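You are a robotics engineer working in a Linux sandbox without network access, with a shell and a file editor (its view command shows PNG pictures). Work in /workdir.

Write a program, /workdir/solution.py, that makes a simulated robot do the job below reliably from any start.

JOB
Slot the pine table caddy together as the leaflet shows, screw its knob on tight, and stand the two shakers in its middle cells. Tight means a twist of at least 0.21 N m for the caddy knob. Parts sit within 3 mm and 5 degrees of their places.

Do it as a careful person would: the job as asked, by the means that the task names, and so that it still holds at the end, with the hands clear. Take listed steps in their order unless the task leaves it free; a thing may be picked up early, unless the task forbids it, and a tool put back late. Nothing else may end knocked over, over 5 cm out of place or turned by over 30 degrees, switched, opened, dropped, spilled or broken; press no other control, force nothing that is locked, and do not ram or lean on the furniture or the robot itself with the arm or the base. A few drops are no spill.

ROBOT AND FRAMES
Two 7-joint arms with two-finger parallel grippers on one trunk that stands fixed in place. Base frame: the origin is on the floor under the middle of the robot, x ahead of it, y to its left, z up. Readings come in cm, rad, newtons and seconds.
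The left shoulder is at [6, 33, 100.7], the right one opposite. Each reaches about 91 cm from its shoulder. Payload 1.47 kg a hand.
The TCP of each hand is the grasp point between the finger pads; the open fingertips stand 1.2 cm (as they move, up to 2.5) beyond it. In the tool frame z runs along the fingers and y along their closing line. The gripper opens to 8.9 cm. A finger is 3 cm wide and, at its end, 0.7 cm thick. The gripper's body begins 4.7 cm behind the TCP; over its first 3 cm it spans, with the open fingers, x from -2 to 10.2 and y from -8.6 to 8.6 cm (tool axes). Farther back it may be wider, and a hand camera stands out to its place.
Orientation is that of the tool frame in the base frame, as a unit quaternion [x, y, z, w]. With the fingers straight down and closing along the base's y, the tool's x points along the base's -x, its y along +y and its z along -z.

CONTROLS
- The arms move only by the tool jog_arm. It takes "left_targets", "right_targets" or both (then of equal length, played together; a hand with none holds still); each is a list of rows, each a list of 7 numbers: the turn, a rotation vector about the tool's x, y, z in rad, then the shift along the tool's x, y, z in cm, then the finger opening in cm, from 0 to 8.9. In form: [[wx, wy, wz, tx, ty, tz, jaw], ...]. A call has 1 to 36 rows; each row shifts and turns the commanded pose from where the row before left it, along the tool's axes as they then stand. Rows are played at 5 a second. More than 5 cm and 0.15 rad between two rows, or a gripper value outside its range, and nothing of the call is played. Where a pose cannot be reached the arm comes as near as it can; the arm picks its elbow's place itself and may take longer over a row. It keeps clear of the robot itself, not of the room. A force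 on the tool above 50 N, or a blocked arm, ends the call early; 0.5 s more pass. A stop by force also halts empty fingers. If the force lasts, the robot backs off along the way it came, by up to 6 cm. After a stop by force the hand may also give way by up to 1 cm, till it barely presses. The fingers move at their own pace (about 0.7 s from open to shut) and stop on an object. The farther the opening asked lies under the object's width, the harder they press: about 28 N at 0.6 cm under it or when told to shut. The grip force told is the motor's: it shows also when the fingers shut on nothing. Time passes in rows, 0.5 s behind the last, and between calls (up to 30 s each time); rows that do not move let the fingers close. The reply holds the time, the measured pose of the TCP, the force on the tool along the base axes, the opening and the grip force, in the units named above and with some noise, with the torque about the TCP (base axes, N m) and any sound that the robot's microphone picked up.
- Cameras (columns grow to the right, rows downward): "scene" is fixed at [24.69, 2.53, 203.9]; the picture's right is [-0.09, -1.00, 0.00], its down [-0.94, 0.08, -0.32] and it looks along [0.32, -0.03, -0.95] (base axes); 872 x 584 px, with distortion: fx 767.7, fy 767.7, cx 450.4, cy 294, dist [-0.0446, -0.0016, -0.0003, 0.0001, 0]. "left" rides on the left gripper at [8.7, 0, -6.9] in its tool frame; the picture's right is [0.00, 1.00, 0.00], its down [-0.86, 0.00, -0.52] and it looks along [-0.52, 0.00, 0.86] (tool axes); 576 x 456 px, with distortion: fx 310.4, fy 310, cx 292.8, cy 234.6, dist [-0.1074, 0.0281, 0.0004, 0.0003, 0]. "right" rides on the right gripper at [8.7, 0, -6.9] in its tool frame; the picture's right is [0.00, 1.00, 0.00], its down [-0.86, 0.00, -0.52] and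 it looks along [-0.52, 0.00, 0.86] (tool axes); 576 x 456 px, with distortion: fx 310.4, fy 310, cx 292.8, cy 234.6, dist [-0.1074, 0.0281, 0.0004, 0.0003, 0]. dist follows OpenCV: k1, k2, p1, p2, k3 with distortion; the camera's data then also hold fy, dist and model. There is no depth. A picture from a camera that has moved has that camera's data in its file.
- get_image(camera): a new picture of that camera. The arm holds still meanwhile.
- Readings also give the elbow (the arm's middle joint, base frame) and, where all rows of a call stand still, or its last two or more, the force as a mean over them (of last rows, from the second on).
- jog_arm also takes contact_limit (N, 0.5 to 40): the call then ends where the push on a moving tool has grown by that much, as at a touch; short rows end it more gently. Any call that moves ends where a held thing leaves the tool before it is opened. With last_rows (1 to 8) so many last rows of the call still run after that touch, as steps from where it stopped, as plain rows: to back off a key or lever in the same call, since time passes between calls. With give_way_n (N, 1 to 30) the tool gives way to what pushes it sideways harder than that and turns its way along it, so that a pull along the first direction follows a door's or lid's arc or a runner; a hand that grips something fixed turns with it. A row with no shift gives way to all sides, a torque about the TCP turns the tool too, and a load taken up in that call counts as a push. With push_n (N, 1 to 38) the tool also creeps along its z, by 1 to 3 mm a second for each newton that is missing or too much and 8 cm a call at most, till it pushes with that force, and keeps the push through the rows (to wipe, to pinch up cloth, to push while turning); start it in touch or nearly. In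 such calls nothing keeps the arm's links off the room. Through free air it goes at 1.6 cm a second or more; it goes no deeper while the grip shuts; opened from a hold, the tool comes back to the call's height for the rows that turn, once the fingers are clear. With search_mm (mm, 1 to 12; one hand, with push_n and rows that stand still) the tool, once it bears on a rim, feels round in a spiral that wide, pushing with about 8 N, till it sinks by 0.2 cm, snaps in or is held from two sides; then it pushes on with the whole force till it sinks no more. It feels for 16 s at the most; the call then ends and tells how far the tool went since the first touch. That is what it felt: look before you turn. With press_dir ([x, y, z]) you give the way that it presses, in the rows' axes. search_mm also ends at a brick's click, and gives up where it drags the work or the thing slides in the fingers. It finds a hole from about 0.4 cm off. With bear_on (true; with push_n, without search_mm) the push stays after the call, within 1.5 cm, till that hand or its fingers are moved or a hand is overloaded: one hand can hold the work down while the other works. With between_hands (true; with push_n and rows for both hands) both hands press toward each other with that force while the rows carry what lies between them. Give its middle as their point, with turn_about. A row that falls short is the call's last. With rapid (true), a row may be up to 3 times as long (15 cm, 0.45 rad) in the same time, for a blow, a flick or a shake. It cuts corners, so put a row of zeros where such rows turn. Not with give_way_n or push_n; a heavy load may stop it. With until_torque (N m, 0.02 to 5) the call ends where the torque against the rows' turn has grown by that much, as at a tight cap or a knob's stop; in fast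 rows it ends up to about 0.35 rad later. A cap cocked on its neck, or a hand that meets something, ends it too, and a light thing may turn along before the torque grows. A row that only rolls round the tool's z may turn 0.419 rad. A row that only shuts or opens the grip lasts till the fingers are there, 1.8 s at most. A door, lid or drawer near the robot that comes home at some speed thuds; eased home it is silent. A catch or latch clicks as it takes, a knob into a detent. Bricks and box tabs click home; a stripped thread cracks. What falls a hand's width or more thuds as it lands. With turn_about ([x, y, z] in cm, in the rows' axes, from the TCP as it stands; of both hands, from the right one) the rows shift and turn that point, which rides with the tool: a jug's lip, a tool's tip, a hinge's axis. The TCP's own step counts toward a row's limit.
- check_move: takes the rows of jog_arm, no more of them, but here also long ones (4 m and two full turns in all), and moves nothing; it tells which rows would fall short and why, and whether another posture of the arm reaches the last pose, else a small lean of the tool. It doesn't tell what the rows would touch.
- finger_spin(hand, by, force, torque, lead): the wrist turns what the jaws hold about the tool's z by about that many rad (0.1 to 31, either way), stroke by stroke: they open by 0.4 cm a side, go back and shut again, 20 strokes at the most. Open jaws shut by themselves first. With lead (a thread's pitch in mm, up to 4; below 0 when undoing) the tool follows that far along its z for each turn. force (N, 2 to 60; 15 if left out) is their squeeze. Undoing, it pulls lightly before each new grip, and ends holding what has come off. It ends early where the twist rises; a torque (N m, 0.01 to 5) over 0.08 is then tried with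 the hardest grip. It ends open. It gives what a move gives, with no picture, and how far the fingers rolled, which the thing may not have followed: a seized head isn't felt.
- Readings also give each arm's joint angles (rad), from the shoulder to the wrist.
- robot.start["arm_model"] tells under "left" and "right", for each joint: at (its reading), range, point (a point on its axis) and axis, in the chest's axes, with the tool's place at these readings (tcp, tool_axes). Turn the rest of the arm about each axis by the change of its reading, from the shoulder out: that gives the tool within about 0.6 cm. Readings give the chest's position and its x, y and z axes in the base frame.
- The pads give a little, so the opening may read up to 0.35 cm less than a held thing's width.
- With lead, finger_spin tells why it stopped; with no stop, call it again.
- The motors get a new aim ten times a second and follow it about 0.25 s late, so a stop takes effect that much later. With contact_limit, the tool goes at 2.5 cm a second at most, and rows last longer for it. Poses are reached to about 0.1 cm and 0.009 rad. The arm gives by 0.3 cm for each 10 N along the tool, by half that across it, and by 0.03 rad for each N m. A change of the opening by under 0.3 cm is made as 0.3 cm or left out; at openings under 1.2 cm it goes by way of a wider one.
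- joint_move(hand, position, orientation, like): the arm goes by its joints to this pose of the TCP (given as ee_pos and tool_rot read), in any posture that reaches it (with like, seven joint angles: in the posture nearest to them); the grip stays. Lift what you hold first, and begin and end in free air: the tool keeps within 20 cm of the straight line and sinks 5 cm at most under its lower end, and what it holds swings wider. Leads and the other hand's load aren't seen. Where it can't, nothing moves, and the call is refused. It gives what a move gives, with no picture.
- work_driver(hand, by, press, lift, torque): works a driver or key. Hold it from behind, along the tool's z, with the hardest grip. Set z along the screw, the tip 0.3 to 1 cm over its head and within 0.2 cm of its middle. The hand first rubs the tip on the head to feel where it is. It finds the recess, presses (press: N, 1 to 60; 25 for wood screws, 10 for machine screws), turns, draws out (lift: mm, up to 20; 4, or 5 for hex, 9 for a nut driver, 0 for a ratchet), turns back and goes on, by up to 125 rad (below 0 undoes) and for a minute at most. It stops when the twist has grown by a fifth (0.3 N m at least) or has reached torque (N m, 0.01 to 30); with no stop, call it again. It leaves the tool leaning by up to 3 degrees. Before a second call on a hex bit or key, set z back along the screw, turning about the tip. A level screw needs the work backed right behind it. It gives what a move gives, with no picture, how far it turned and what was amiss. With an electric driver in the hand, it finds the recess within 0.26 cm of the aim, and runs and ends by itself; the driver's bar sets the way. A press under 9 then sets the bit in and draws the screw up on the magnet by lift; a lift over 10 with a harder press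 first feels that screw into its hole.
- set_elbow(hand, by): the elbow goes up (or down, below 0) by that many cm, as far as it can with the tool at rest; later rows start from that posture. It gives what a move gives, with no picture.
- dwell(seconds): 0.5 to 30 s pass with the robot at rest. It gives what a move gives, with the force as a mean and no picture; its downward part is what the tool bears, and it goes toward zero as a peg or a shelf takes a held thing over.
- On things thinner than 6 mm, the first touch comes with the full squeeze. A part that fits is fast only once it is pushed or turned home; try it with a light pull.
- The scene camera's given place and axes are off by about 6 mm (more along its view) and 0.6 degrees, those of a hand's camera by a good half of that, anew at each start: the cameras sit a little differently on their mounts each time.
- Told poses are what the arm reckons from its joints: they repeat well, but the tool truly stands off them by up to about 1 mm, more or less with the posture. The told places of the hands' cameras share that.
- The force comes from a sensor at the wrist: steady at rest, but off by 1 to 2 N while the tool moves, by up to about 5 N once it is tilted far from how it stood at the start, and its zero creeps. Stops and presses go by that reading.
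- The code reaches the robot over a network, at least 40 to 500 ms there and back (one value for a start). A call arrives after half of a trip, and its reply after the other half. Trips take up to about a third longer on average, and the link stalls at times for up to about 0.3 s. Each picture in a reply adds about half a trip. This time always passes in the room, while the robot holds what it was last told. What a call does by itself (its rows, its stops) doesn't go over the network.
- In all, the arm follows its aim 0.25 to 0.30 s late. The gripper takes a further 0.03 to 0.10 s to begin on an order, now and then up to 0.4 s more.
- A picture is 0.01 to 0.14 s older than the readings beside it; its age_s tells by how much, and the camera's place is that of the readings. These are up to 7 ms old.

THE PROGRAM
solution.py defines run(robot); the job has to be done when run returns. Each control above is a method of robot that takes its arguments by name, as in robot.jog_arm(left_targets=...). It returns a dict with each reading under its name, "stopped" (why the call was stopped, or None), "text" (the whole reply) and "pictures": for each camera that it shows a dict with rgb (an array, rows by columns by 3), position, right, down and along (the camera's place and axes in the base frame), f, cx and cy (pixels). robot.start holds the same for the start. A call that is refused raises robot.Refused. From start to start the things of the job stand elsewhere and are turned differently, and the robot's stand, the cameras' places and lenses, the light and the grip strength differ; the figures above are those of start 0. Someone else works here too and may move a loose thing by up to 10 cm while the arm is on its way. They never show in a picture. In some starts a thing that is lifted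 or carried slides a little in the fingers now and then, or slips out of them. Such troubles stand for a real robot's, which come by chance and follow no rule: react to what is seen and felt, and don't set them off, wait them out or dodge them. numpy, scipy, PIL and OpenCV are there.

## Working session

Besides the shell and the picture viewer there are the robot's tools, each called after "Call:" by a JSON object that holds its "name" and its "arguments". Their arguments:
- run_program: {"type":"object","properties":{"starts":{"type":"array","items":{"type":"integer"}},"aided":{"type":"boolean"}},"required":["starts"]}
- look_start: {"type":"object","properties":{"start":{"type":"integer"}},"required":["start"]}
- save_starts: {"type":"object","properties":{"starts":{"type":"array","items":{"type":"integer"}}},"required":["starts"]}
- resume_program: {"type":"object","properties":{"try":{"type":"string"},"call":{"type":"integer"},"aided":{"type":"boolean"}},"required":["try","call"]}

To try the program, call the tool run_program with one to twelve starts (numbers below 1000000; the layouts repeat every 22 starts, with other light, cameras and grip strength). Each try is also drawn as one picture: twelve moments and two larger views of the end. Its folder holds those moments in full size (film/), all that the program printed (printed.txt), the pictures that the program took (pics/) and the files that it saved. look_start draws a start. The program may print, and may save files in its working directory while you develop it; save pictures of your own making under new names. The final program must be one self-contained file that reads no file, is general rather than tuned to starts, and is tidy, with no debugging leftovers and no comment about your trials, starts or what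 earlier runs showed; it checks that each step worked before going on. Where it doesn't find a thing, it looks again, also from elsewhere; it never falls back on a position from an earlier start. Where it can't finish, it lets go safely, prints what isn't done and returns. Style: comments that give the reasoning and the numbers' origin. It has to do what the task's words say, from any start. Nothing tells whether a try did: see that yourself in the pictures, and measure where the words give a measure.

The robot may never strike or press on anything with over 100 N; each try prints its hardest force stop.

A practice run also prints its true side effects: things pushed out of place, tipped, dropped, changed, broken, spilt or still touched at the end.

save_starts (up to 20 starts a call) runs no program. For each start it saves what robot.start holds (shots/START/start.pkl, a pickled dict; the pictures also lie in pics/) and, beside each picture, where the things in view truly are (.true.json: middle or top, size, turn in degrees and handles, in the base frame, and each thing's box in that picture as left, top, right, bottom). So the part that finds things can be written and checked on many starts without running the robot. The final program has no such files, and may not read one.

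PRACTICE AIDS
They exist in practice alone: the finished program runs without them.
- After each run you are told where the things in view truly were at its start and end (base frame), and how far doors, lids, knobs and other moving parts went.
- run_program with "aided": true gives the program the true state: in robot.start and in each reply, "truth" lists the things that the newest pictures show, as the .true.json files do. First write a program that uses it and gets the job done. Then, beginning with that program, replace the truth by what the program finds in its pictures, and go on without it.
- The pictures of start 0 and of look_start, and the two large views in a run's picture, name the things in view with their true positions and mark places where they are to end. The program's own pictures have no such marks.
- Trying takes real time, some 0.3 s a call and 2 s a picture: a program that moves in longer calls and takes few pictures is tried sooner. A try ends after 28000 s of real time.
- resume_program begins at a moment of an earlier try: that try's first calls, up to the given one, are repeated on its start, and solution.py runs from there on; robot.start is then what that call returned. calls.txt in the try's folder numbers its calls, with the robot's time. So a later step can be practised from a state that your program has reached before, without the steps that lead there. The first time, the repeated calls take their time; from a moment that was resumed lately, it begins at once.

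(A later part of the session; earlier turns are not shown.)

```bash
cd /workdir; sed -n 1,345p src/70_handling.py
```

```text
# ---------------------------------------------------------------- taking and placing

OTHER_ARM = vec(0.25, 0.25, 0.25, 0.004, 0.004, 0.004)      # how far the two arms disagree
HAND_OVER = 8.0                                             # its cost, beside those of grips

# A way to hold a thing: tool pose, the point between the pads, its width there, the opening,
# and the side from which the hand comes.
Grip = collections.namedtuple("Grip", "pose point width opening cost away", defaults=[EZ])
# A pose for a thing, with the height over it from which it has to go straight down.
Goal = collections.namedtuple("Goal", "pose entry cost")


# How the fingers come in round a turned thing: (room beyond its width, shift along their closing
# line, cost). Off centre, one finger slips in between it and what it has rolled against.
APPROACHES = ((2.3, 0, 0.25), (1.2, 0, 0.5), (1.4, 0.8, 3.5), (1.4, -0.8, 3.5))


def upright_grips(body):
    """From above: a shaker by its cap, the knob by its bulb, the floor by its post."""
    # The pads reach 2.4 cm beyond the TCP. Only the tips take a cap, so that the palm stays
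    # above the knob when the shaker stands in its cell.
    tcp, height, width, tilts = {
        "knob": (6.1, 5.8, 3.1, (0, 10, 20, 30)),
        "caddy floor": (7.4, 6.5, 0.6, (10, 20, 30, 40)),
    }.get(body.name, (SHAKER_HEIGHT + 0.3, 8.5, 3.5, (0, 8, 16, 24, 32)))
    point = body.world().out(EZ * height)
    # A knob that has fallen into a cell leaves room only for the tips, or for a part of the pads.
    offsets = itertools.product((0, -0.7, 0.7), (0, 1.3)) if body.shapes is KNOB else [(0, 0)]
    for yaw, tilt, (room, aside, cost), (shift, back) in itertools.product(
            range(0, 360, 15), tilts, APPROACHES if is_turned(body) else APPROACHES[:2], offsets):
        R = tool_axes(yaw * DEG, tilt * DEG)
        yield Grip(Frame(point - R @ vec(shift, aside, tcp - height + back), R), point,
                   width, width + room, cost + 2 * (abs(shift) + back))


def lying_grips(body):
    """Across a lying knob or shaker, near its top; the tips reach just past its axis. Where it
    has fallen against something, also farther along. Places are (height, cost)."""
    places = ([(5.8, 0), (2.9, 4), (0.9, 5)] if body.shapes is KNOB else
              [(6.0, 0), (8.3, 3), (3.5, 3), (1.5, 4)])
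    pose = body.world()
    # Banking lifts one finger over the cutting board's rim; a steep thing allows any bank.
    banks = (-14, 14) + (-60, -40, 40, 60, 90) * int(abs(pose.R[2, 2]) > 0.6)
    slants = [(0, 0), (-12, 0), (12, 0), *((0, bank) for bank in banks)]
    for (height, extra), side, (skew, bank), tilt in itertools.product(
            places, (0, 180), slants, (-30, -20, -10, 0, 15, 30)):
        yaw = heading(pose.R[:, 2]) + (side + skew) * DEG
        R = rot(pose.R[:, 2] * bank * DEG) @ tool_axes(yaw, tilt * DEG)
        point = pose.out(EZ * height)
        width = 2 * body.shapes[0].radius(height + vec(-1.3, 0, 1.3)).max()     # under a pad
        for back, shift, (room, aside, cost) in itertools.product(
                (1.3, 1.8), (0, -0.7, 0.7), APPROACHES):
            cost += extra + 0.06 * min(abs(skew + bank), 14) + 0.7 * abs(shift) + 1.5 * (back - 1.3)
            tool = Frame(point - R @ vec(shift, aside, back), R)
            yield Grip(tool, point, width, width + room, cost)


def end_grips(knob):
    """From end to end, for a knob that lies too near something for a finger to get beside it."""
    axis, length = knob.world().R[:, 2], knob.high[2]
    for side, tilt, shift, reach in itertools.product(
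            (1, -1), range(-40, 41, 10), (0, -0.6, 0.6), (0.9, 0.5)):
        z = rot(axis * tilt * DEG) @ square_to(-EZ, axis)
        R = np.array([np.cross(side * axis, z), side * axis, z]).T
        back = fingertip(length) - reach + abs(np.sin(tilt * DEG))      # aslant, a corner leads
        yield Grip(Frame(knob.middle() - R @ vec(shift, 0, back), R), knob.middle(), length, OPEN,
                   8 + abs(shift) - 2 * reach + 0.02 * abs(tilt), -z)


def top_grips(board):
    """By the faces, over the middle of the upper edge, with the camera looking along it.
    Off the middle the board may swing; a shallow grip is for one that another has fallen against.
    """
    pose, (_, half, height) = board.world(), board.high
    for side, tilt, x, depth in itertools.product(
            (0, 180), range(10, 41, 5), (0, -1, -2.5, -4), (0.6, -1.1)):
        along = pose.R @ spin(side * DEG)
        tool = Frame(pose.t + along @ vec(x, 0, height - depth), along @ tool_axes(0, tilt * DEG))
        cost = 0.01 * abs(tilt - 25) - 0.9 * x + 4 * (depth < 0)
        yield Grip(tool, tool.out((1.5 - depth / 2) * EZ), 2 * half, 2 * half + 2.4, cost,
                   -tool.R[:, 2] if board.tipped else EZ)


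def rim_grips(board):
    """By the faces, anywhere round the rim."""
    length, half, height = board.high
    for turn, side in itertools.product((0, 90, 180, 270), (0, 180)):
        rim = board.world() @ Frame(board.pivot, rot(EY * turn * DEG) @ spin(side * DEG))
        span, out = (height / 2, length) if turn % 180 else (length, height / 2)
        for x, tilt, depth, room in itertools.product(
                np.linspace(2.2 - span, span - 2.2, int(span) // 2 * 2 - 1), (-30, -10, 10, 30, 50),
                (0.5, -0.7), (2.4, 1.2)):
            tool = rim @ Frame((x, 0, out - depth), tool_axes(0, tilt * DEG))
            cost = 1.5 + 0.1 * abs(x) + 0.01 * abs(tilt - 10) - 0.5 * depth + 0.6 / room
            yield Grip(tool, tool.out(1.5 * EZ), 2 * half, 2 * half + room, cost, -tool.R[:, 2])


def flat_grips(board):
    """Across a board that lies on a face, from edge to edge; the tips reach nearly through."""
    pose, (length, half, height) = board.world(), board.high
    face = pose.R @ rot(-EX * np.sign(pose.R[2, 1]) * np.pi / 2)     # its z is the upper face's
    places = [0] + [s * x for x in (3.4, 6.8, 10.2, length - 0.5) for s in (-1, 1) if x < length]
    for x, side, tilt, bank, reach, room in itertools.product(
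            places, (0, 180), (0, -12, 12, -25, 25), (0, -12, 12, -24, 24),
            (0.7, -0.15, -0.35), (2.2, 1.1)):
        low = TAB * (board.shapes is SIDE_RAIL and abs(x) != 6.8)
        width, depth = height - low, 2 * half + reach
        R = face @ rot(EX * bank * DEG) @ tool_axes(side * DEG, tilt * DEG)
        # Aslant, one finger has to go deeper for the other to catch, and a corner leads.
        depth += width / 2 * abs(np.sin(bank * DEG)) - 1.5 * abs(np.sin(tilt * DEG))
        tips = pose.out((x, 0, low + width / 2)) + (half - depth) * face[:, 2]
        cost = (0.6 / (2 * half + reach) + 0.05 * abs(tilt) + 0.1 * abs(bank) + 0.6 / room
                + 0.3 * abs(abs(x) - 6.8))      # out of the middle, which the other hand will take
        yield Grip(Frame(tips - fingertip(width) * R[:, 2], R), tips - 0.3 * R[:, 2], width,
                   min(width + room, OPEN), cost, -R[:, 2])


def grips(body):
    """The ways to take a thing that leave it room in front of the palm."""
    if body.shapes is FLOOR:
        return list(upright_grips(body))
    if is_turned(body):
        ways = upright_grips(body) if stands(body) else [
            *lying_grips(body), *(end_grips(body) if body.shapes is KNOB else [])]
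    elif body.tipped:
        ways = [*top_grips(body), *rim_grips(body), *flat_grips(body)]
    else:
        ways = top_grips(body)
    return [g for g in ways if (body.distance(g.pose.out(PALM[:, :3])) - PALM[:, 3]).min() > 0.2]


def carried(grip, move):
    """The grip, moved along with what it is on."""
    away = grip.away if grip.away is EZ else move.R @ grip.away
    return grip._replace(pose=move @ grip.pose, point=move.out(grip.point), away=away)


def over_top(pose, body):
    """The tool's pose raised till the fingertips can pass over the body."""
    tips = (pose.carry(hand_balls(1.0)) @ vec(0, 0, 1, -1)).min()
    return pose.moved(EZ * (body.top() + SAFE + 0.4 - tips))


def before(grip, body):
    """Where the hand stands before it comes in for a grip."""
    return over_top(grip.pose, body) if grip.away is EZ else grip.pose.moved(5.5 * grip.away)


def fingertips_on(point, yaw, tilt):
    """The tool pose at which the shut fingertips touch a level face at this point."""
    R = tool_axes(yaw, tilt)
    return Frame(point - fingertip(0) * R[:, 2] + 1.5 * np.sin(tilt) * EZ, R)


class Handling(Crew):

    def __init__(self, robot):
        super().__init__(robot)
        self.shunned = []       # tool poses at which a grip has failed

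    def crowding(self, arm, pose, gaps, ignore, away=EZ):
        """How tight it is round a hand that comes in to this pose; infinite if too tight."""
        poses = [pose.moved(away * back) for back in (0, 2, 4)]
        if away is not EZ:
            poses += [pose.moved(5.5 * away + rise * EZ) for rise in (0, 3, 6)]
        room = self.scene.clearance(np.vstack([arm.balls(*poses, gap=gap) for gap in gaps]), ignore)
        return np.inf if room < 0.08 else 0.5 / (min(room, 2) + 0.2)

    def risen(self, arm, pose):
        """The pose, raised till the fingers have room to open fully."""
        for _ in range(10):
            balls = np.vstack([arm.balls(pose, gap=gap) for gap in (3, 5, 7, OPEN)])
            if self.scene.clearance(balls) > 0.6:
                break
            pose = pose.moved(EZ)
        return pose

    def best_goal(self, arm, body, in_hand, width, goals, limit=np.inf):
        """The goal that suits an arm holding the body in this way, as (cost, goal)."""
        back, best = in_hand.inverse(), (limit, None)
        poses = [goal.pose.world() @ back for goal in goals]
        costs = (arm.strain(poses, [goal.entry + 1 for goal in goals])
                 + [goal.cost for goal in goals] + self.whim(len(goals)))
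        load = self.scene.family(body)
        for i in np.argsort(costs)[:30]:
            if costs[i] + 0.2 >= best[0]:
                break
            cost = costs[i] + self.crowding(arm, poses[i], (width, width + 1.2), load)
            if cost < best[0]:
                best = cost, goals[i]
        return best

    def onward(self, arm, body, grip, goals, limit=np.inf):
        """The cost of bringing the body to a goal with this grip; infinite if over the limit."""
        in_hand = grip.pose.inverse() @ body.world()
        cost, goal = self.best_goal(arm, body, in_hand, grip.width, goals, limit)
        if not goal:
            return np.inf
        # If the arm can't follow the way there, it has to swing the load high up.
        way = arm.path(grip.pose, goal.pose.world().moved(EZ * goal.entry) @ in_hand.inverse())
        return cost + 4 * (arm.follow(arm.posture(grip.pose), way) is None)

    def plan(self, body, goals):
        """The arm and grip that suit both the thing's place and one of the goals, or None."""
        choices, options = grips(body), []
        hands = np.array([g.pose.carry(hand_balls(round(g.width, 1))) for g in choices])
        room = self.scene.room(hands[..., :3].reshape(-1, 3), [body]) - hands[..., 3].ravel()
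        choices = list(itertools.compress(choices, room.reshape(len(hands), -1).min(1) > 0))
        shunned = [3 * sum(np.all(np.less(g.pose.apart(p), (2.5, 20 * DEG))) for p in self.shunned)
                   for g in choices]
        for arm in self.arms * bool(choices):
            costs = arm.strain([g.pose for g in choices], 3) + self.whim(len(choices)) + shunned
            options += [(g.cost + cost, arm, g) for g, cost in zip(choices, costs)]
        limit, best = 30.0, None
        for cost, arm, grip in sorted(options, key=lambda option: option[0]):
            if cost + 0.4 >= limit:
                break
            cost += self.crowding(arm, grip.pose, (grip.width, grip.opening), [body], grip.away)
            if cost < limit and body.parent is None:    # it has to show when the hand is over it
                cost += 5 * self.scene.hidden(body, before(grip, body).out(CAMERA)) ** 2
            if cost + 0.2 < limit:
                cost += min(self.onward(arm, body, grip, goals, limit - cost - 0.1),
                            HAND_OVER if body.tipped and body in self.scene.boards else np.inf)
                if cost < limit:
                    limit, best = cost, (arm, grip)
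        return best

    def take(self, body, goals):
        """Pick a thing up in a way that suits the goals. Returns the arm, or None if none does."""
        for arm in self.arms:
            if arm.held is body:
                return arm
        unseen = False
        for _ in range(7):
            if self.doubtful:
                self.take_stock()
            choice = self.plan(body, goals())
            if not choice:
                return None
            arm, grip = choice
            if arm is not self.worker:
                self.withdraw(arm.other)
                self.worker = arm
            # Look once more with the fingers just clear of it: someone may have moved it meanwhile.
            believed = body.world()
            if grip.away is EZ:
                self.travel(arm, arm.leaned(self.risen(arm, before(grip, body))), OPEN)
            else:
                self.travel(arm, arm.leaned(before(grip, body)), grip.opening)
            view = self.look(arm)
            if self.scene.floor in self.doubtful:
                raise Trouble("the caddy floor has been moved")
            if not self.sees(body, [view], 0.5 if body.tipped else 1.0):
                # Either it has been moved, or the rack that it stands in.
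                self.shunned.append(grip.pose)
                if body.parent and unseen:
                    self.lose(body)
                self.scene.forget(body.chain()[-1])
                self.take_stock()
                unseen = True
                continue
            self.doubtful.discard(body)
            if not self.doubtful and np.all(np.less(body.world().apart(believed), (0.8, 8 * DEG))):
                grip = carried(grip, body.world() @ believed.inverse())
                if self.close_on(arm, grip):
                    arm.hold(body, grip.point)
                    self.scene.missed.pop(body, None)
                    self.fallen.discard(body)
                    arm.go(arm.leaned(arm.tool.moved(2.5 * EZ)), pace=1.5)
                    return arm
        raise Trouble(f"the {body.name} couldn't be taken")

    def close_on(self, arm, grip):
        """Come in round a thing and shut the fingers; says whether they have it."""
        hover = grip.pose.moved(grip.away * ((arm.tool.t - grip.pose.t) @ grip.away))
        arm.jaw = grip.opening
        arm.go(arm.path(arm.tool.world(), arm.leaned(hover)))
        arm.move(arm.path(hover, grip.pose), pace=0.5, contact_limit=6)
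        if arm.at(grip.pose, 0.3, 2 * DEG):
            arm.set_jaw(0)
            if -0.4 < arm.gap - grip.width < 0.3 and arm.gap > 0.3:
                return True
            arm.jaw = grip.opening
        arm.move(arm.path(arm.tool.world(), hover))
        self.shunned.append(grip.pose)
        return False

    def plan_drag(self, board):
        """How to draw a board into the open and nearer, as (arm, tool pose, shift)."""
        scene, pose, options = self.scene, board.world(), []
        rim = pose.out(board.balls[:, :3])
        if min(rack.distance(rim).min() for rack in (scene.long_rack, scene.short_rack)) < 0.3:
            raise Trouble(f"the {board.name} is out of reach, and its rack would slide with it")
        rim = rim + 0.4 * EZ    # raised off what it rests on
        rim = rim[scene.room(rim, [board]) > 0]
        upper = board.middle() + board.high[1] * EZ
        tools = [fingertips_on(upper + x * pose.R[:, 0], yaw * DEG, tilt * DEG)
                 for x in (0, -4, 4) for yaw in range(0, 360, 45) for tilt in (0, 15, 30, 45)]
        for length, turn in itertools.product((5, 2.5), range(0, 360, 15)):
            shift = length * spin(turn * DEG) @ EX
            way = rim + np.linspace(0, 1, 16)[:, None, None] * shift
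            grazes = (scene.room(way.reshape(-1, 3), [board]) < -0.05).reshape(16, -1).any(0).sum()
            if grazes < 6 and (scene.mat.into(board.middle() + shift)[0] > -13 or shift[0] > -1):
                room = np.minimum(scene.room(way[-1], [board, scene.mat]), 3)
                gain = room.min() + 5 * room.mean() - 0.4 * shift[0] - 0.5 * grazes - self.whim()
                for arm in self.arms:
                    costs = arm.strain(tools, 4) + arm.strain(stack(tools).moved(shift), 4)
                    options += [(cost - gain, arm, tool, shift)
                                for cost, tool in zip(costs, tools) if cost < np.inf]
        for _, arm, tool, shift in sorted(options, key=lambda option: option[0]):
            if all(self.crowding(arm, tool.moved(share * shift), [0], [board]) < 1.5
                   for share in (0, 0.5, 1)):
                return arm, tool, shift
        raise Trouble(f"the {board.name} is out of reach")

    def drag(self, board):
        """Move a board that can't be taken as it lies: the pads grip it better than the table."""
        arm, tool, shift = self.plan_drag(board)
        self.withdraw(arm.other)
        self.travel(arm, arm.leaned(over_top(tool, board)), 0)
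        arm.feel(tool.moved(-1.5 * EZ), 5, 0.3, 2)
        start = arm.tool.world()
        arm.move(arm.path(start, start.moved(shift)), pace=0.6, push_n=7)
        board.put(board.world().moved(shift))
        self.let_go_of_all()
        self.lose(board)
        self.take_stock()

    def plan_meeting(self, giver, goals):
        """Where the other hand can take over the held board, as (giver's pose, taker's grip).
        It takes it so that it can go on to a goal; failing that, by an end, to hand it back."""
        scene, taker, board = self.scene, giver.other, giver.held
        offers, giving = [], giver.tool.carry(hand_balls(round(giver.gap + 1, 1)))
        for grip in grips(board):
            if grip.width < grip.opening - 2 < 2:
                room = between(giving, grip.pose.carry(hand_balls(round(grip.opening, 1))))
                in_hand = grip.pose.inverse() @ board.world()
                if room > 1:
                    cost, _ = self.best_goal(taker, board, in_hand, grip.width, goals)
                    in_way = max(9 - norm(in_hand.out(board.high * EZ)), 0)
                    offers.append((grip.cost + 4 / min(room, 4) + min(cost, HAND_OVER + 2 + in_way),
                                   carried(grip, giver.tool.inverse())))
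        # The board is tried in all attitudes, over the cutting board's near half, above the caddy.
```

```bash
cd /workdir; sed -n 345,700p src/70_handling.py
```

```text
        # The board is tried in all attitudes, over the cutting board's near half, above the caddy.
        places = [scene.mat.out((x, 0, z)) * [1, 0, 1] + y * EY
                  for x in (-12, -5) for y in (-8, 0, 8, 16) for z in (17, 23)]
        attitudes = [spin(yaw * DEG) @ rot(EY * pitch * DEG) @ rot(EX * roll * DEG)
                     for yaw in range(0, 360, 30) for pitch in (0, -25, 25, -55, 55)
                     for roll in range(0, 360, 30)]
        poses = stack([Frame(p - R @ board.pivot, R) @ giver.in_hand().inverse()
                       for p in places for R in attitudes])
        strains = giver.strain(poses) + 0.05 * (poses.t[:, 2] - scene.top())
        easy = np.argsort(strains)[:1500]
        poses, strains, options = Frame(poses.t[easy], poses.R[easy]), strains[easy], []
        for cost, grip in sorted(offers, key=lambda offer: offer[0])[:120]:
            costs = cost + strains + self.whim(len(easy)) + np.maximum(
                *(taker.strain(poses @ grip.pose.moved(back * grip.away)) for back in (0, 8)))
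            options += [(costs[i], Frame(poses.t[i], poses.R[i]), grip)
                        for i in np.argsort(costs)[:8]]
        for cost, pose, grip in sorted(options, key=lambda option: option[0]):
            if cost == np.inf:
                break
            taking = pose @ grip.pose
            ready = taking @ Frame(-8 * EZ)
            giving = giver.swept(pose, pose @ Frame(-6 * EZ))
            coming = taker.balls(*(ready.moved(up * EZ) for up in (0, 4, 8, 12)), gap=grip.opening)
            both = np.vstack([giving, coming, taker.balls(taking)])
            if (scene.clearance(both, [board]) > SAFE + 0.5
                    and between(coming, giver.swept(pose)) > APART + 0.3
                    and between(giver.balls(pose)[-4:], taker.balls(taking)) > APART
                    and between(giver.balls(pose), taker.balls(taking)[-4:]) > APART):
                return pose, grip
        raise Trouble(f"there is no way to pass the {board.name} to the other hand")

    def hand_over(self, giver, goals):
        """Pass the held board to the other hand; returns that arm."""
        taker, board = giver.other, giver.held
        self.withdraw(taker)
        self.withdraw(giver)
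        self.sight_held(giver, [giver.look()])
        board.tipped = True
        pose, grip = self.plan_meeting(giver, goals)
        grip = carried(grip, giver.in_hand().inverse())
        self.travel(giver, pose)
        self.travel(taker, (board.world() @ grip.pose) @ Frame(-8 * EZ), grip.opening)
        # The taker goes by its own camera, since the two arms don't quite agree.
        seen = new_board(board.name, board.shapes)
        seen.put(board.world())
        seen.tipped = True
        self.scene.known.remove(board)
        shown = self.sees(seen, [taker.look()], 0.7)
        self.scene.known.append(board)
        grip = carried(grip, seen.world())
        if not shown or not self.close_on(taker, grip):
            raise Trouble(f"the {taker.side} hand didn't get hold of the {board.name}")
        giver.let_go().put(seen.world())
        taker.hold(board, grip.point)
        giver.jaw = min(round(giver.gap + 2, 1), OPEN)
        giver.move(giver.path(giver.tool.world(), giver.tool @ Frame(-6 * EZ)), pace=1.5)
        self.withdraw(giver)
        self.worker = taker
        return taker

    def choose(self, arm, goals, limit=np.inf):
        """The best of the goals for the thing as it now sits in the fingers, or None."""
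        return self.best_goal(arm, arm.held, arm.in_hand(), arm.gap, goals, limit)[1]

    def sight_held(self, arm, views):
        """Find how the held thing sits in the fingers: it can slide and swing between the pads."""
        scene, body, pinch = self.scene, arm.held, arm.pinch
        others, believed, results = scene.besides([body]), poses_of([pinch, body]), []
        slants = [0] if body is scene.floor else (0, -12, 12, -24, 24, -36, 36, -48, 48)
        for slant, drop in itertools.product(slants, np.arange(0, min(arm.sag(), 3), 1.3)):
            put_back(believed)
            pinch.nudge(np.r_[-drop * pinch.world().R[2] * (1, 0, 1), EY * slant * DEG])
            if body is scene.floor:     # it hangs level, but turns about its round post
                ranges = {2: (0.75, 0.15), 5: (8 * DEG, 0.5 * DEG)}
                for _ in range(2):
                    sweep(views, [body], others, body, ranges, 30)
                scene.adjust(views, [body], {body: vec(0.15, 0.15, 0.3, DEG, DEG, 5 * DEG)})
            else:
                if arm.gap > 4.2:   # what is held by its edges may have squared itself to the pads
                    sweep(views, [body], others, pinch, {2: (0.6, 0.2), 3: (14 * DEG, DEG)}, 24)
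                ranges = {0: (1, 0.125), 2: (1, 0.125), 4: (6 * DEG, DEG)}
                sweep(views, [body], others, pinch, ranges, 24)
                scene.adjust(views, [body], {pinch: arm.leeway()})
            score = scene.scores[body][0] - 0.004 * abs(slant) - 0.02 * drop
            results.append((score, poses_of([pinch, body])))
            if score > 0.55:
                break
        score, best = max(results, key=lambda result: result[0])
        put_back(best if score > 0.8 * SHOWN else believed)
        return score

    def release(self, arm):
        """Open the fingers as far as there is room, and rise clear of the thing."""
        body = arm.let_go()
        for room in (2.4, 1.8, 1.2):
            arm.jaw = min(round(arm.gap + room, 1), OPEN)
            if self.scene.clearance(arm.balls(gap=arm.jaw), [body]) > 0.4:
                break
        start = arm.tool.world()
        arm.move(arm.path(start, self.risen(arm, over_top(start, body))), pace=1.5)
        arm.set_jaw(OPEN)

    def let_go_of_all(self):
        """Open the hands that carry nothing, and lift them clear."""
        for arm in sorted(self.arms, key=lambda a: -a.tool.t[2]):
            if not arm.held and arm.jaw != OPEN:
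                arm.jaw = max(arm.jaw, round(min(arm.gap + 1.5, OPEN), 1))
                above = self.risen(arm, arm.tool.moved(5.5 * EZ))
                arm.move(arm.path(arm.tool.world(), above), pace=2)
                arm.set_jaw(OPEN)

    def regroup(self):
        """After trouble: see how a load now hangs before it is moved, get clear and take stock."""
        for arm in self.arms:
            if arm.held:
                self.sight_held(arm, [arm.look(), arm.other.look()])
        self.let_go_of_all()
        self.take_stock()

    def set_down(self, body, goals):
        """Carry a thing to one of some places on the table; says whether any could be reached."""
        arm = self.take(body, goals)
        goal = arm and self.choose(arm, goals())
        if not goal:
            return False

        def over(rise):
            return goal.pose.moved(EZ * rise) @ arm.in_hand().inverse()

        self.travel(arm, arm.leaned(over(arm.sag() + 0.8)))
        self.sight_held(arm, [self.look(arm)])
        # The table is felt for, as the thing may have slid in the fingers unseen.
        arm.feel(arm.leaned(over(1.7)), 6, 0.5, 0.5)
        if arm.feel(over(-1), 4, 0.4, 1.3) > 1.8:
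            raise Trouble(f"the {body.name} met something above the table")
        self.release(arm)
        if stands(body):
            body.put(Frame(np.r_[body.t[:2], goal.pose.t[2]], swing(body.R[:, 2], EZ) @ body.R))
        if not self.sees(body, [self.look(arm)]):
            self.lose(body)
            self.take_stock()
        self.doubtful.discard(body)
        return True

    # -- fitting parts into the caddy

    def post_watcher(self, arm, goal):
        """Have the free hand watch from the side, where the working hand's camera is blind."""
        watcher, body, seat = arm.other, arm.held, goal.pose.world()
        target = seat.t + EZ * (goal.entry + 1)
        lowest = seat @ arm.in_hand().inverse()
        highest, lift = lowest.moved(EZ * (goal.entry + 5)), EZ * (goal.entry + 0.5)
        avoid = np.vstack([arm.swept(), arm.swept(lowest, highest, gap=OPEN)])
        hand = Body("hand", hand_shapes(round(arm.gap, 1)), lowest.t + lift, lowest.R)
        foot = body.balls[np.argsort(body.balls[:, 2])[:len(body.balls) // 3], :3]
        foot = seat.out(foot * [1, 1, 0.5]) + lift
        # The own camera looks along a board; for a round thing, toward the hand's far side.
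        blind = unit((target - hand.out(CAMERA)) * [1, 1, 0]) if is_turned(body) else seat.R[:, 0]

        def merit(eye):
            end_on = abs(unit((target - eye) * [1, 1, 0]) @ blind)
            return 1 - 0.5 * hand.hides(eye, foot).mean() - max(end_on - 0.7, 0)

        _, pose = self.vantage(watcher, target, (45, 35, 55, 27), 25, avoid, merit)
        # A hand that already has a good view stays where it is.
        camera = watcher.tool @ Frame(CAMERA, rot(-EY * CAMERA_TILT))
        up, aside, ahead = camera.into(target)
        in_picture = ahead < 35 and abs(aside) < 0.4 * ahead and -0.2 < up / ahead < 0.45
        if (in_picture and watcher.jaw == OPEN and merit(camera.t) > 0.8
                and self.is_free(watcher, watcher.tool, avoid)):
            return
        self.travel(watcher, pose or watcher.rest, OPEN)

    def sight_caddy(self, arm):
        """Locate the caddy with both cameras, in this arm's reckoning; returns the views."""
        scene = self.scene
        views = own, side = self.look(arm), self.look(arm.other)
        caddy = scene.family(scene.floor)
        believed, results = poses_of([*caddy, side.slack]), []
        # From close by, the own camera may see too little of the caddy to find it by itself.
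        for guides in ([own], [], views):
            put_back(believed)
            if not guides or self.sees(scene.floor, guides, 0.7):
                ranges = {0: (0.8, 0.1), 1: (0.8, 0.1), 2: (0.4, 0.4)}
                sweep([side], caddy, scene.known, side.slack, ranges, 20)
                scene.adjust(views, caddy, {scene.floor: UPRIGHT, side.slack: OTHER_ARM})
                results.append((scene.judge(caddy, views), poses_of([*caddy, side.slack])))
                if results[-1][0] > 0.7:
                    break
        score, best = max(results, key=lambda result: result[0])
        if score < SHOWN:
            put_back(believed)
            raise Trouble("the caddy isn't where it was")
        put_back(best)
        return views

    def line_up(self, arm, pose):
        """Look and correct till the held thing hangs at a pose given in the floor's axes."""
        scene, body = self.scene, arm.held

        def miss():
            ends = np.array([body.low, body.high]) * [1, 0, 1]
            return np.abs((body.world().out(ends) - pose.world().out(ends)) * [1, 1, 0.3]).max()

        for _ in range(4):
            views = self.sight_caddy(arm)
            if self.sight_held(arm, views) < 0.8 * SHOWN:
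                raise Trouble(f"the {body.name} doesn't show in the fingers")
            scene.adjust(views, [*scene.family(scene.floor), body], {
                scene.floor: UPRIGHT, views[1].slack: OTHER_ARM, arm.pinch: arm.leeway()})
            near = miss() < 0.2 and arm.at(pose.world() @ arm.in_hand().inverse(), 0.5)
            for _ in range(2 if near else 1):
                if miss() > 0.05:       # the joints have 0.75 mm of play each way
                    arm.go(arm.leaned(pose.world() @ arm.in_hand().inverse()), pace=1.5)
            if near:
                return

    def fit_in(self, body, goals, aside=0.0):
        """Lower a part into its place in the caddy; says whether any place could be reached.

        aside: how far outward it keeps till the last centimetre.
        """
        if self.is_in(body, goals):
            return True
        arm = self.take(body, lambda: goals)
        if not arm:
            return False
        for _ in range(3 * (body in self.scene.boards)):
            if self.choose(arm, goals, 20):
                break
            arm = self.hand_over(arm, goals)
        goal = self.choose(arm, goals)
        if not goal and body in self.scene.boards:
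            raise Trouble(f"the {body.name} can't be brought to its place as it is held")
        if not goal:
            return False
        seat = goal.pose
        out = unit(seat.t * [1, 1, 0]) * aside

        def over(rise, shift=out):
            return Frame(seat.t + EZ * rise + shift, seat.R, seat.parent)

        def tool(rise, shift=out):
            return over(rise, shift).world() @ arm.in_hand().inverse()

        def lower(rise, shift, force=5):
            arm.feel(tool(rise, shift), force, 0.4 if goal.entry > 2 and force < 10 else 0.2, 0.5)
            return body.world().t[2] - seat.world().t[2]

        self.travel(arm, arm.leaned(tool(goal.entry + 1 + arm.sag(), 4 * out)))
        self.post_watcher(arm, goal)
        for attempt in range(3):
            self.line_up(arm, over(goal.entry + 0.5))
            if aside and lower(0.7, out) < 0.9:
                arm.go(tool(0.7, 0))
            shift = np.zeros(3)
            high = lower(-0.3, shift)
            # The post fits to within 1 mm. What stands on the rim is tried a bit to each side.
            for turn in range(0, 360, 60) if not aside else ():
                if abs(high - goal.entry) < 0.4:
                    shift = spin((turn + 30 * attempt) * DEG) @ EX * (0.13 + 0.04 * attempt)
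                    for _ in range(2):
                        arm.move(tool(goal.entry + 0.5, shift))
                    high = lower(-0.3, shift)
            if 0.2 < high < goal.entry - 0.3 and not aside:     # it has gone in, but rubs
                high = lower(-0.3, shift, 12)
            if high < 0.35:
                self.release(arm)
                body.put(seat.world())
                if not self.verify(arm, body, seat):
                    raise Trouble(f"the {body.name} doesn't sit in its place")
                return True
            start = arm.tool.world()
            arm.go(arm.path(start, start.moved(EZ * (goal.entry + 1 - high))), pace=1.5)
        raise Trouble(f"the {body.name} stops {high:.1f} cm above its place")

    def is_in(self, body, goals):
        """Whether a fresh look shows the part in its place already, as after a fall into it."""
        pose = body.world()
        seat = min((goal.pose for goal in goals), key=lambda seat: seat.world().apart(pose)[1])
        near = norm(seat.world().t - pose.t) < 1.3 and lean(body) < 10 * DEG
        if not near or any(arm.held is body for arm in self.arms):
            return False
        arm = self.look_at(body, (25, 35, 15))
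        return bool(arm) and self.verify(arm, body, seat)

    def offset(self, body, seat, views):
        """How far a part is off its seat: (sideways, in height, slant); infinite if unseen."""
        scene = self.scene
        # The post leaves the knob only its height, and a shaker has nothing to be stuck on.
        side, rise = 0.1 if body is scene.knob else 0.5, 0.1 if body in scene.shakers else 1.2
        ranges = {0: (side, 0.1), 1: (side, 0.1), 2: (rise, 0.1)}
        sweep(views, [body], scene.known, body, ranges, 24)
        free = np.r_[side / 2, side / 2, rise / 3, vec(6, 6, 2) * side * DEG]
        scene.adjust(views, [body], {body: free})
        if scene.judge([body], views) < 0.8 * SHOWN:
            return [np.inf] * 3
        ends = [body.pivot + s * EX * body.high * (not is_turned(body)) for s in (-1, 1)]
        shift = body.out(ends) - seat.out(ends)
        slant = angle_between(body.R[:, 2], seat.R[:, 2])
        return norm(shift[:, :2], axis=1).max(), shift[:, 2].max(), slant

    def verify(self, arm, body, seat):
        """Check in pictures that a part sits in its place; a board that stands proud is pressed."""
        scene = self.scene
        # 3 mm and 5 degrees are allowed. A board that is down is held nearer than that by its
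        # joints, so for boards the height decides. The knob is drawn down by its thread.
        limits = ((0.45, 0.2, 7 * DEG) if body in scene.boards else
                  (0.27, 0.27, 4.5 * DEG) if body in scene.shakers else (0.3, 0.6, 5 * DEG))
        body.put(body.world(), scene.floor)
        for _ in range(3):
            body.home, body.tipped = Frame(seat.t, seat.R), False
            body.play = JOINT_PLAY * (3 if is_turned(body) else 1)
            offset = self.offset(body, seat, self.sight_caddy(arm))
            if np.all(np.less(offset, limits)):
                return True
            if is_turned(body) or offset[0] == np.inf or not self.press(arm, body):
                break
        body.put(body.world())
        body.home, body.tipped = None, body in scene.boards
        return False

    def press(self, arm, board):
        """Press on a board's higher end with the shut fingers; says whether that could be done."""
        pose, height = board.world(), board.high[2]
        end = np.sign(pose.R[2, 0]) * (5 if abs(pose.R[2, 0]) > 0.5 * DEG else 1.8)
        point, options = pose.out((end, 0, height)), []
        for side, tilt in itertools.product((90, 270), (0, 10, 20)):    # the tips lie across it
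            tool = fingertips_on(point, heading(pose.R[:, 0]) + side * DEG, tilt * DEG)
            cost = arm.strain([tool], 3)[0] + 0.03 * tilt + self.crowding(arm, tool, [0], [board])
            options.append((cost, tool))
        cost, tool = min(options, key=lambda option: option[0])
        if cost == np.inf:
            return False
        self.travel(arm, tool.moved(2.5 * EZ), 0)
        arm.feel(tool.moved(-2 * EZ), 12, 0.3, 2)
        arm.move(tool.moved(4 * EZ))
        arm.set_jaw(OPEN)
        return True
```

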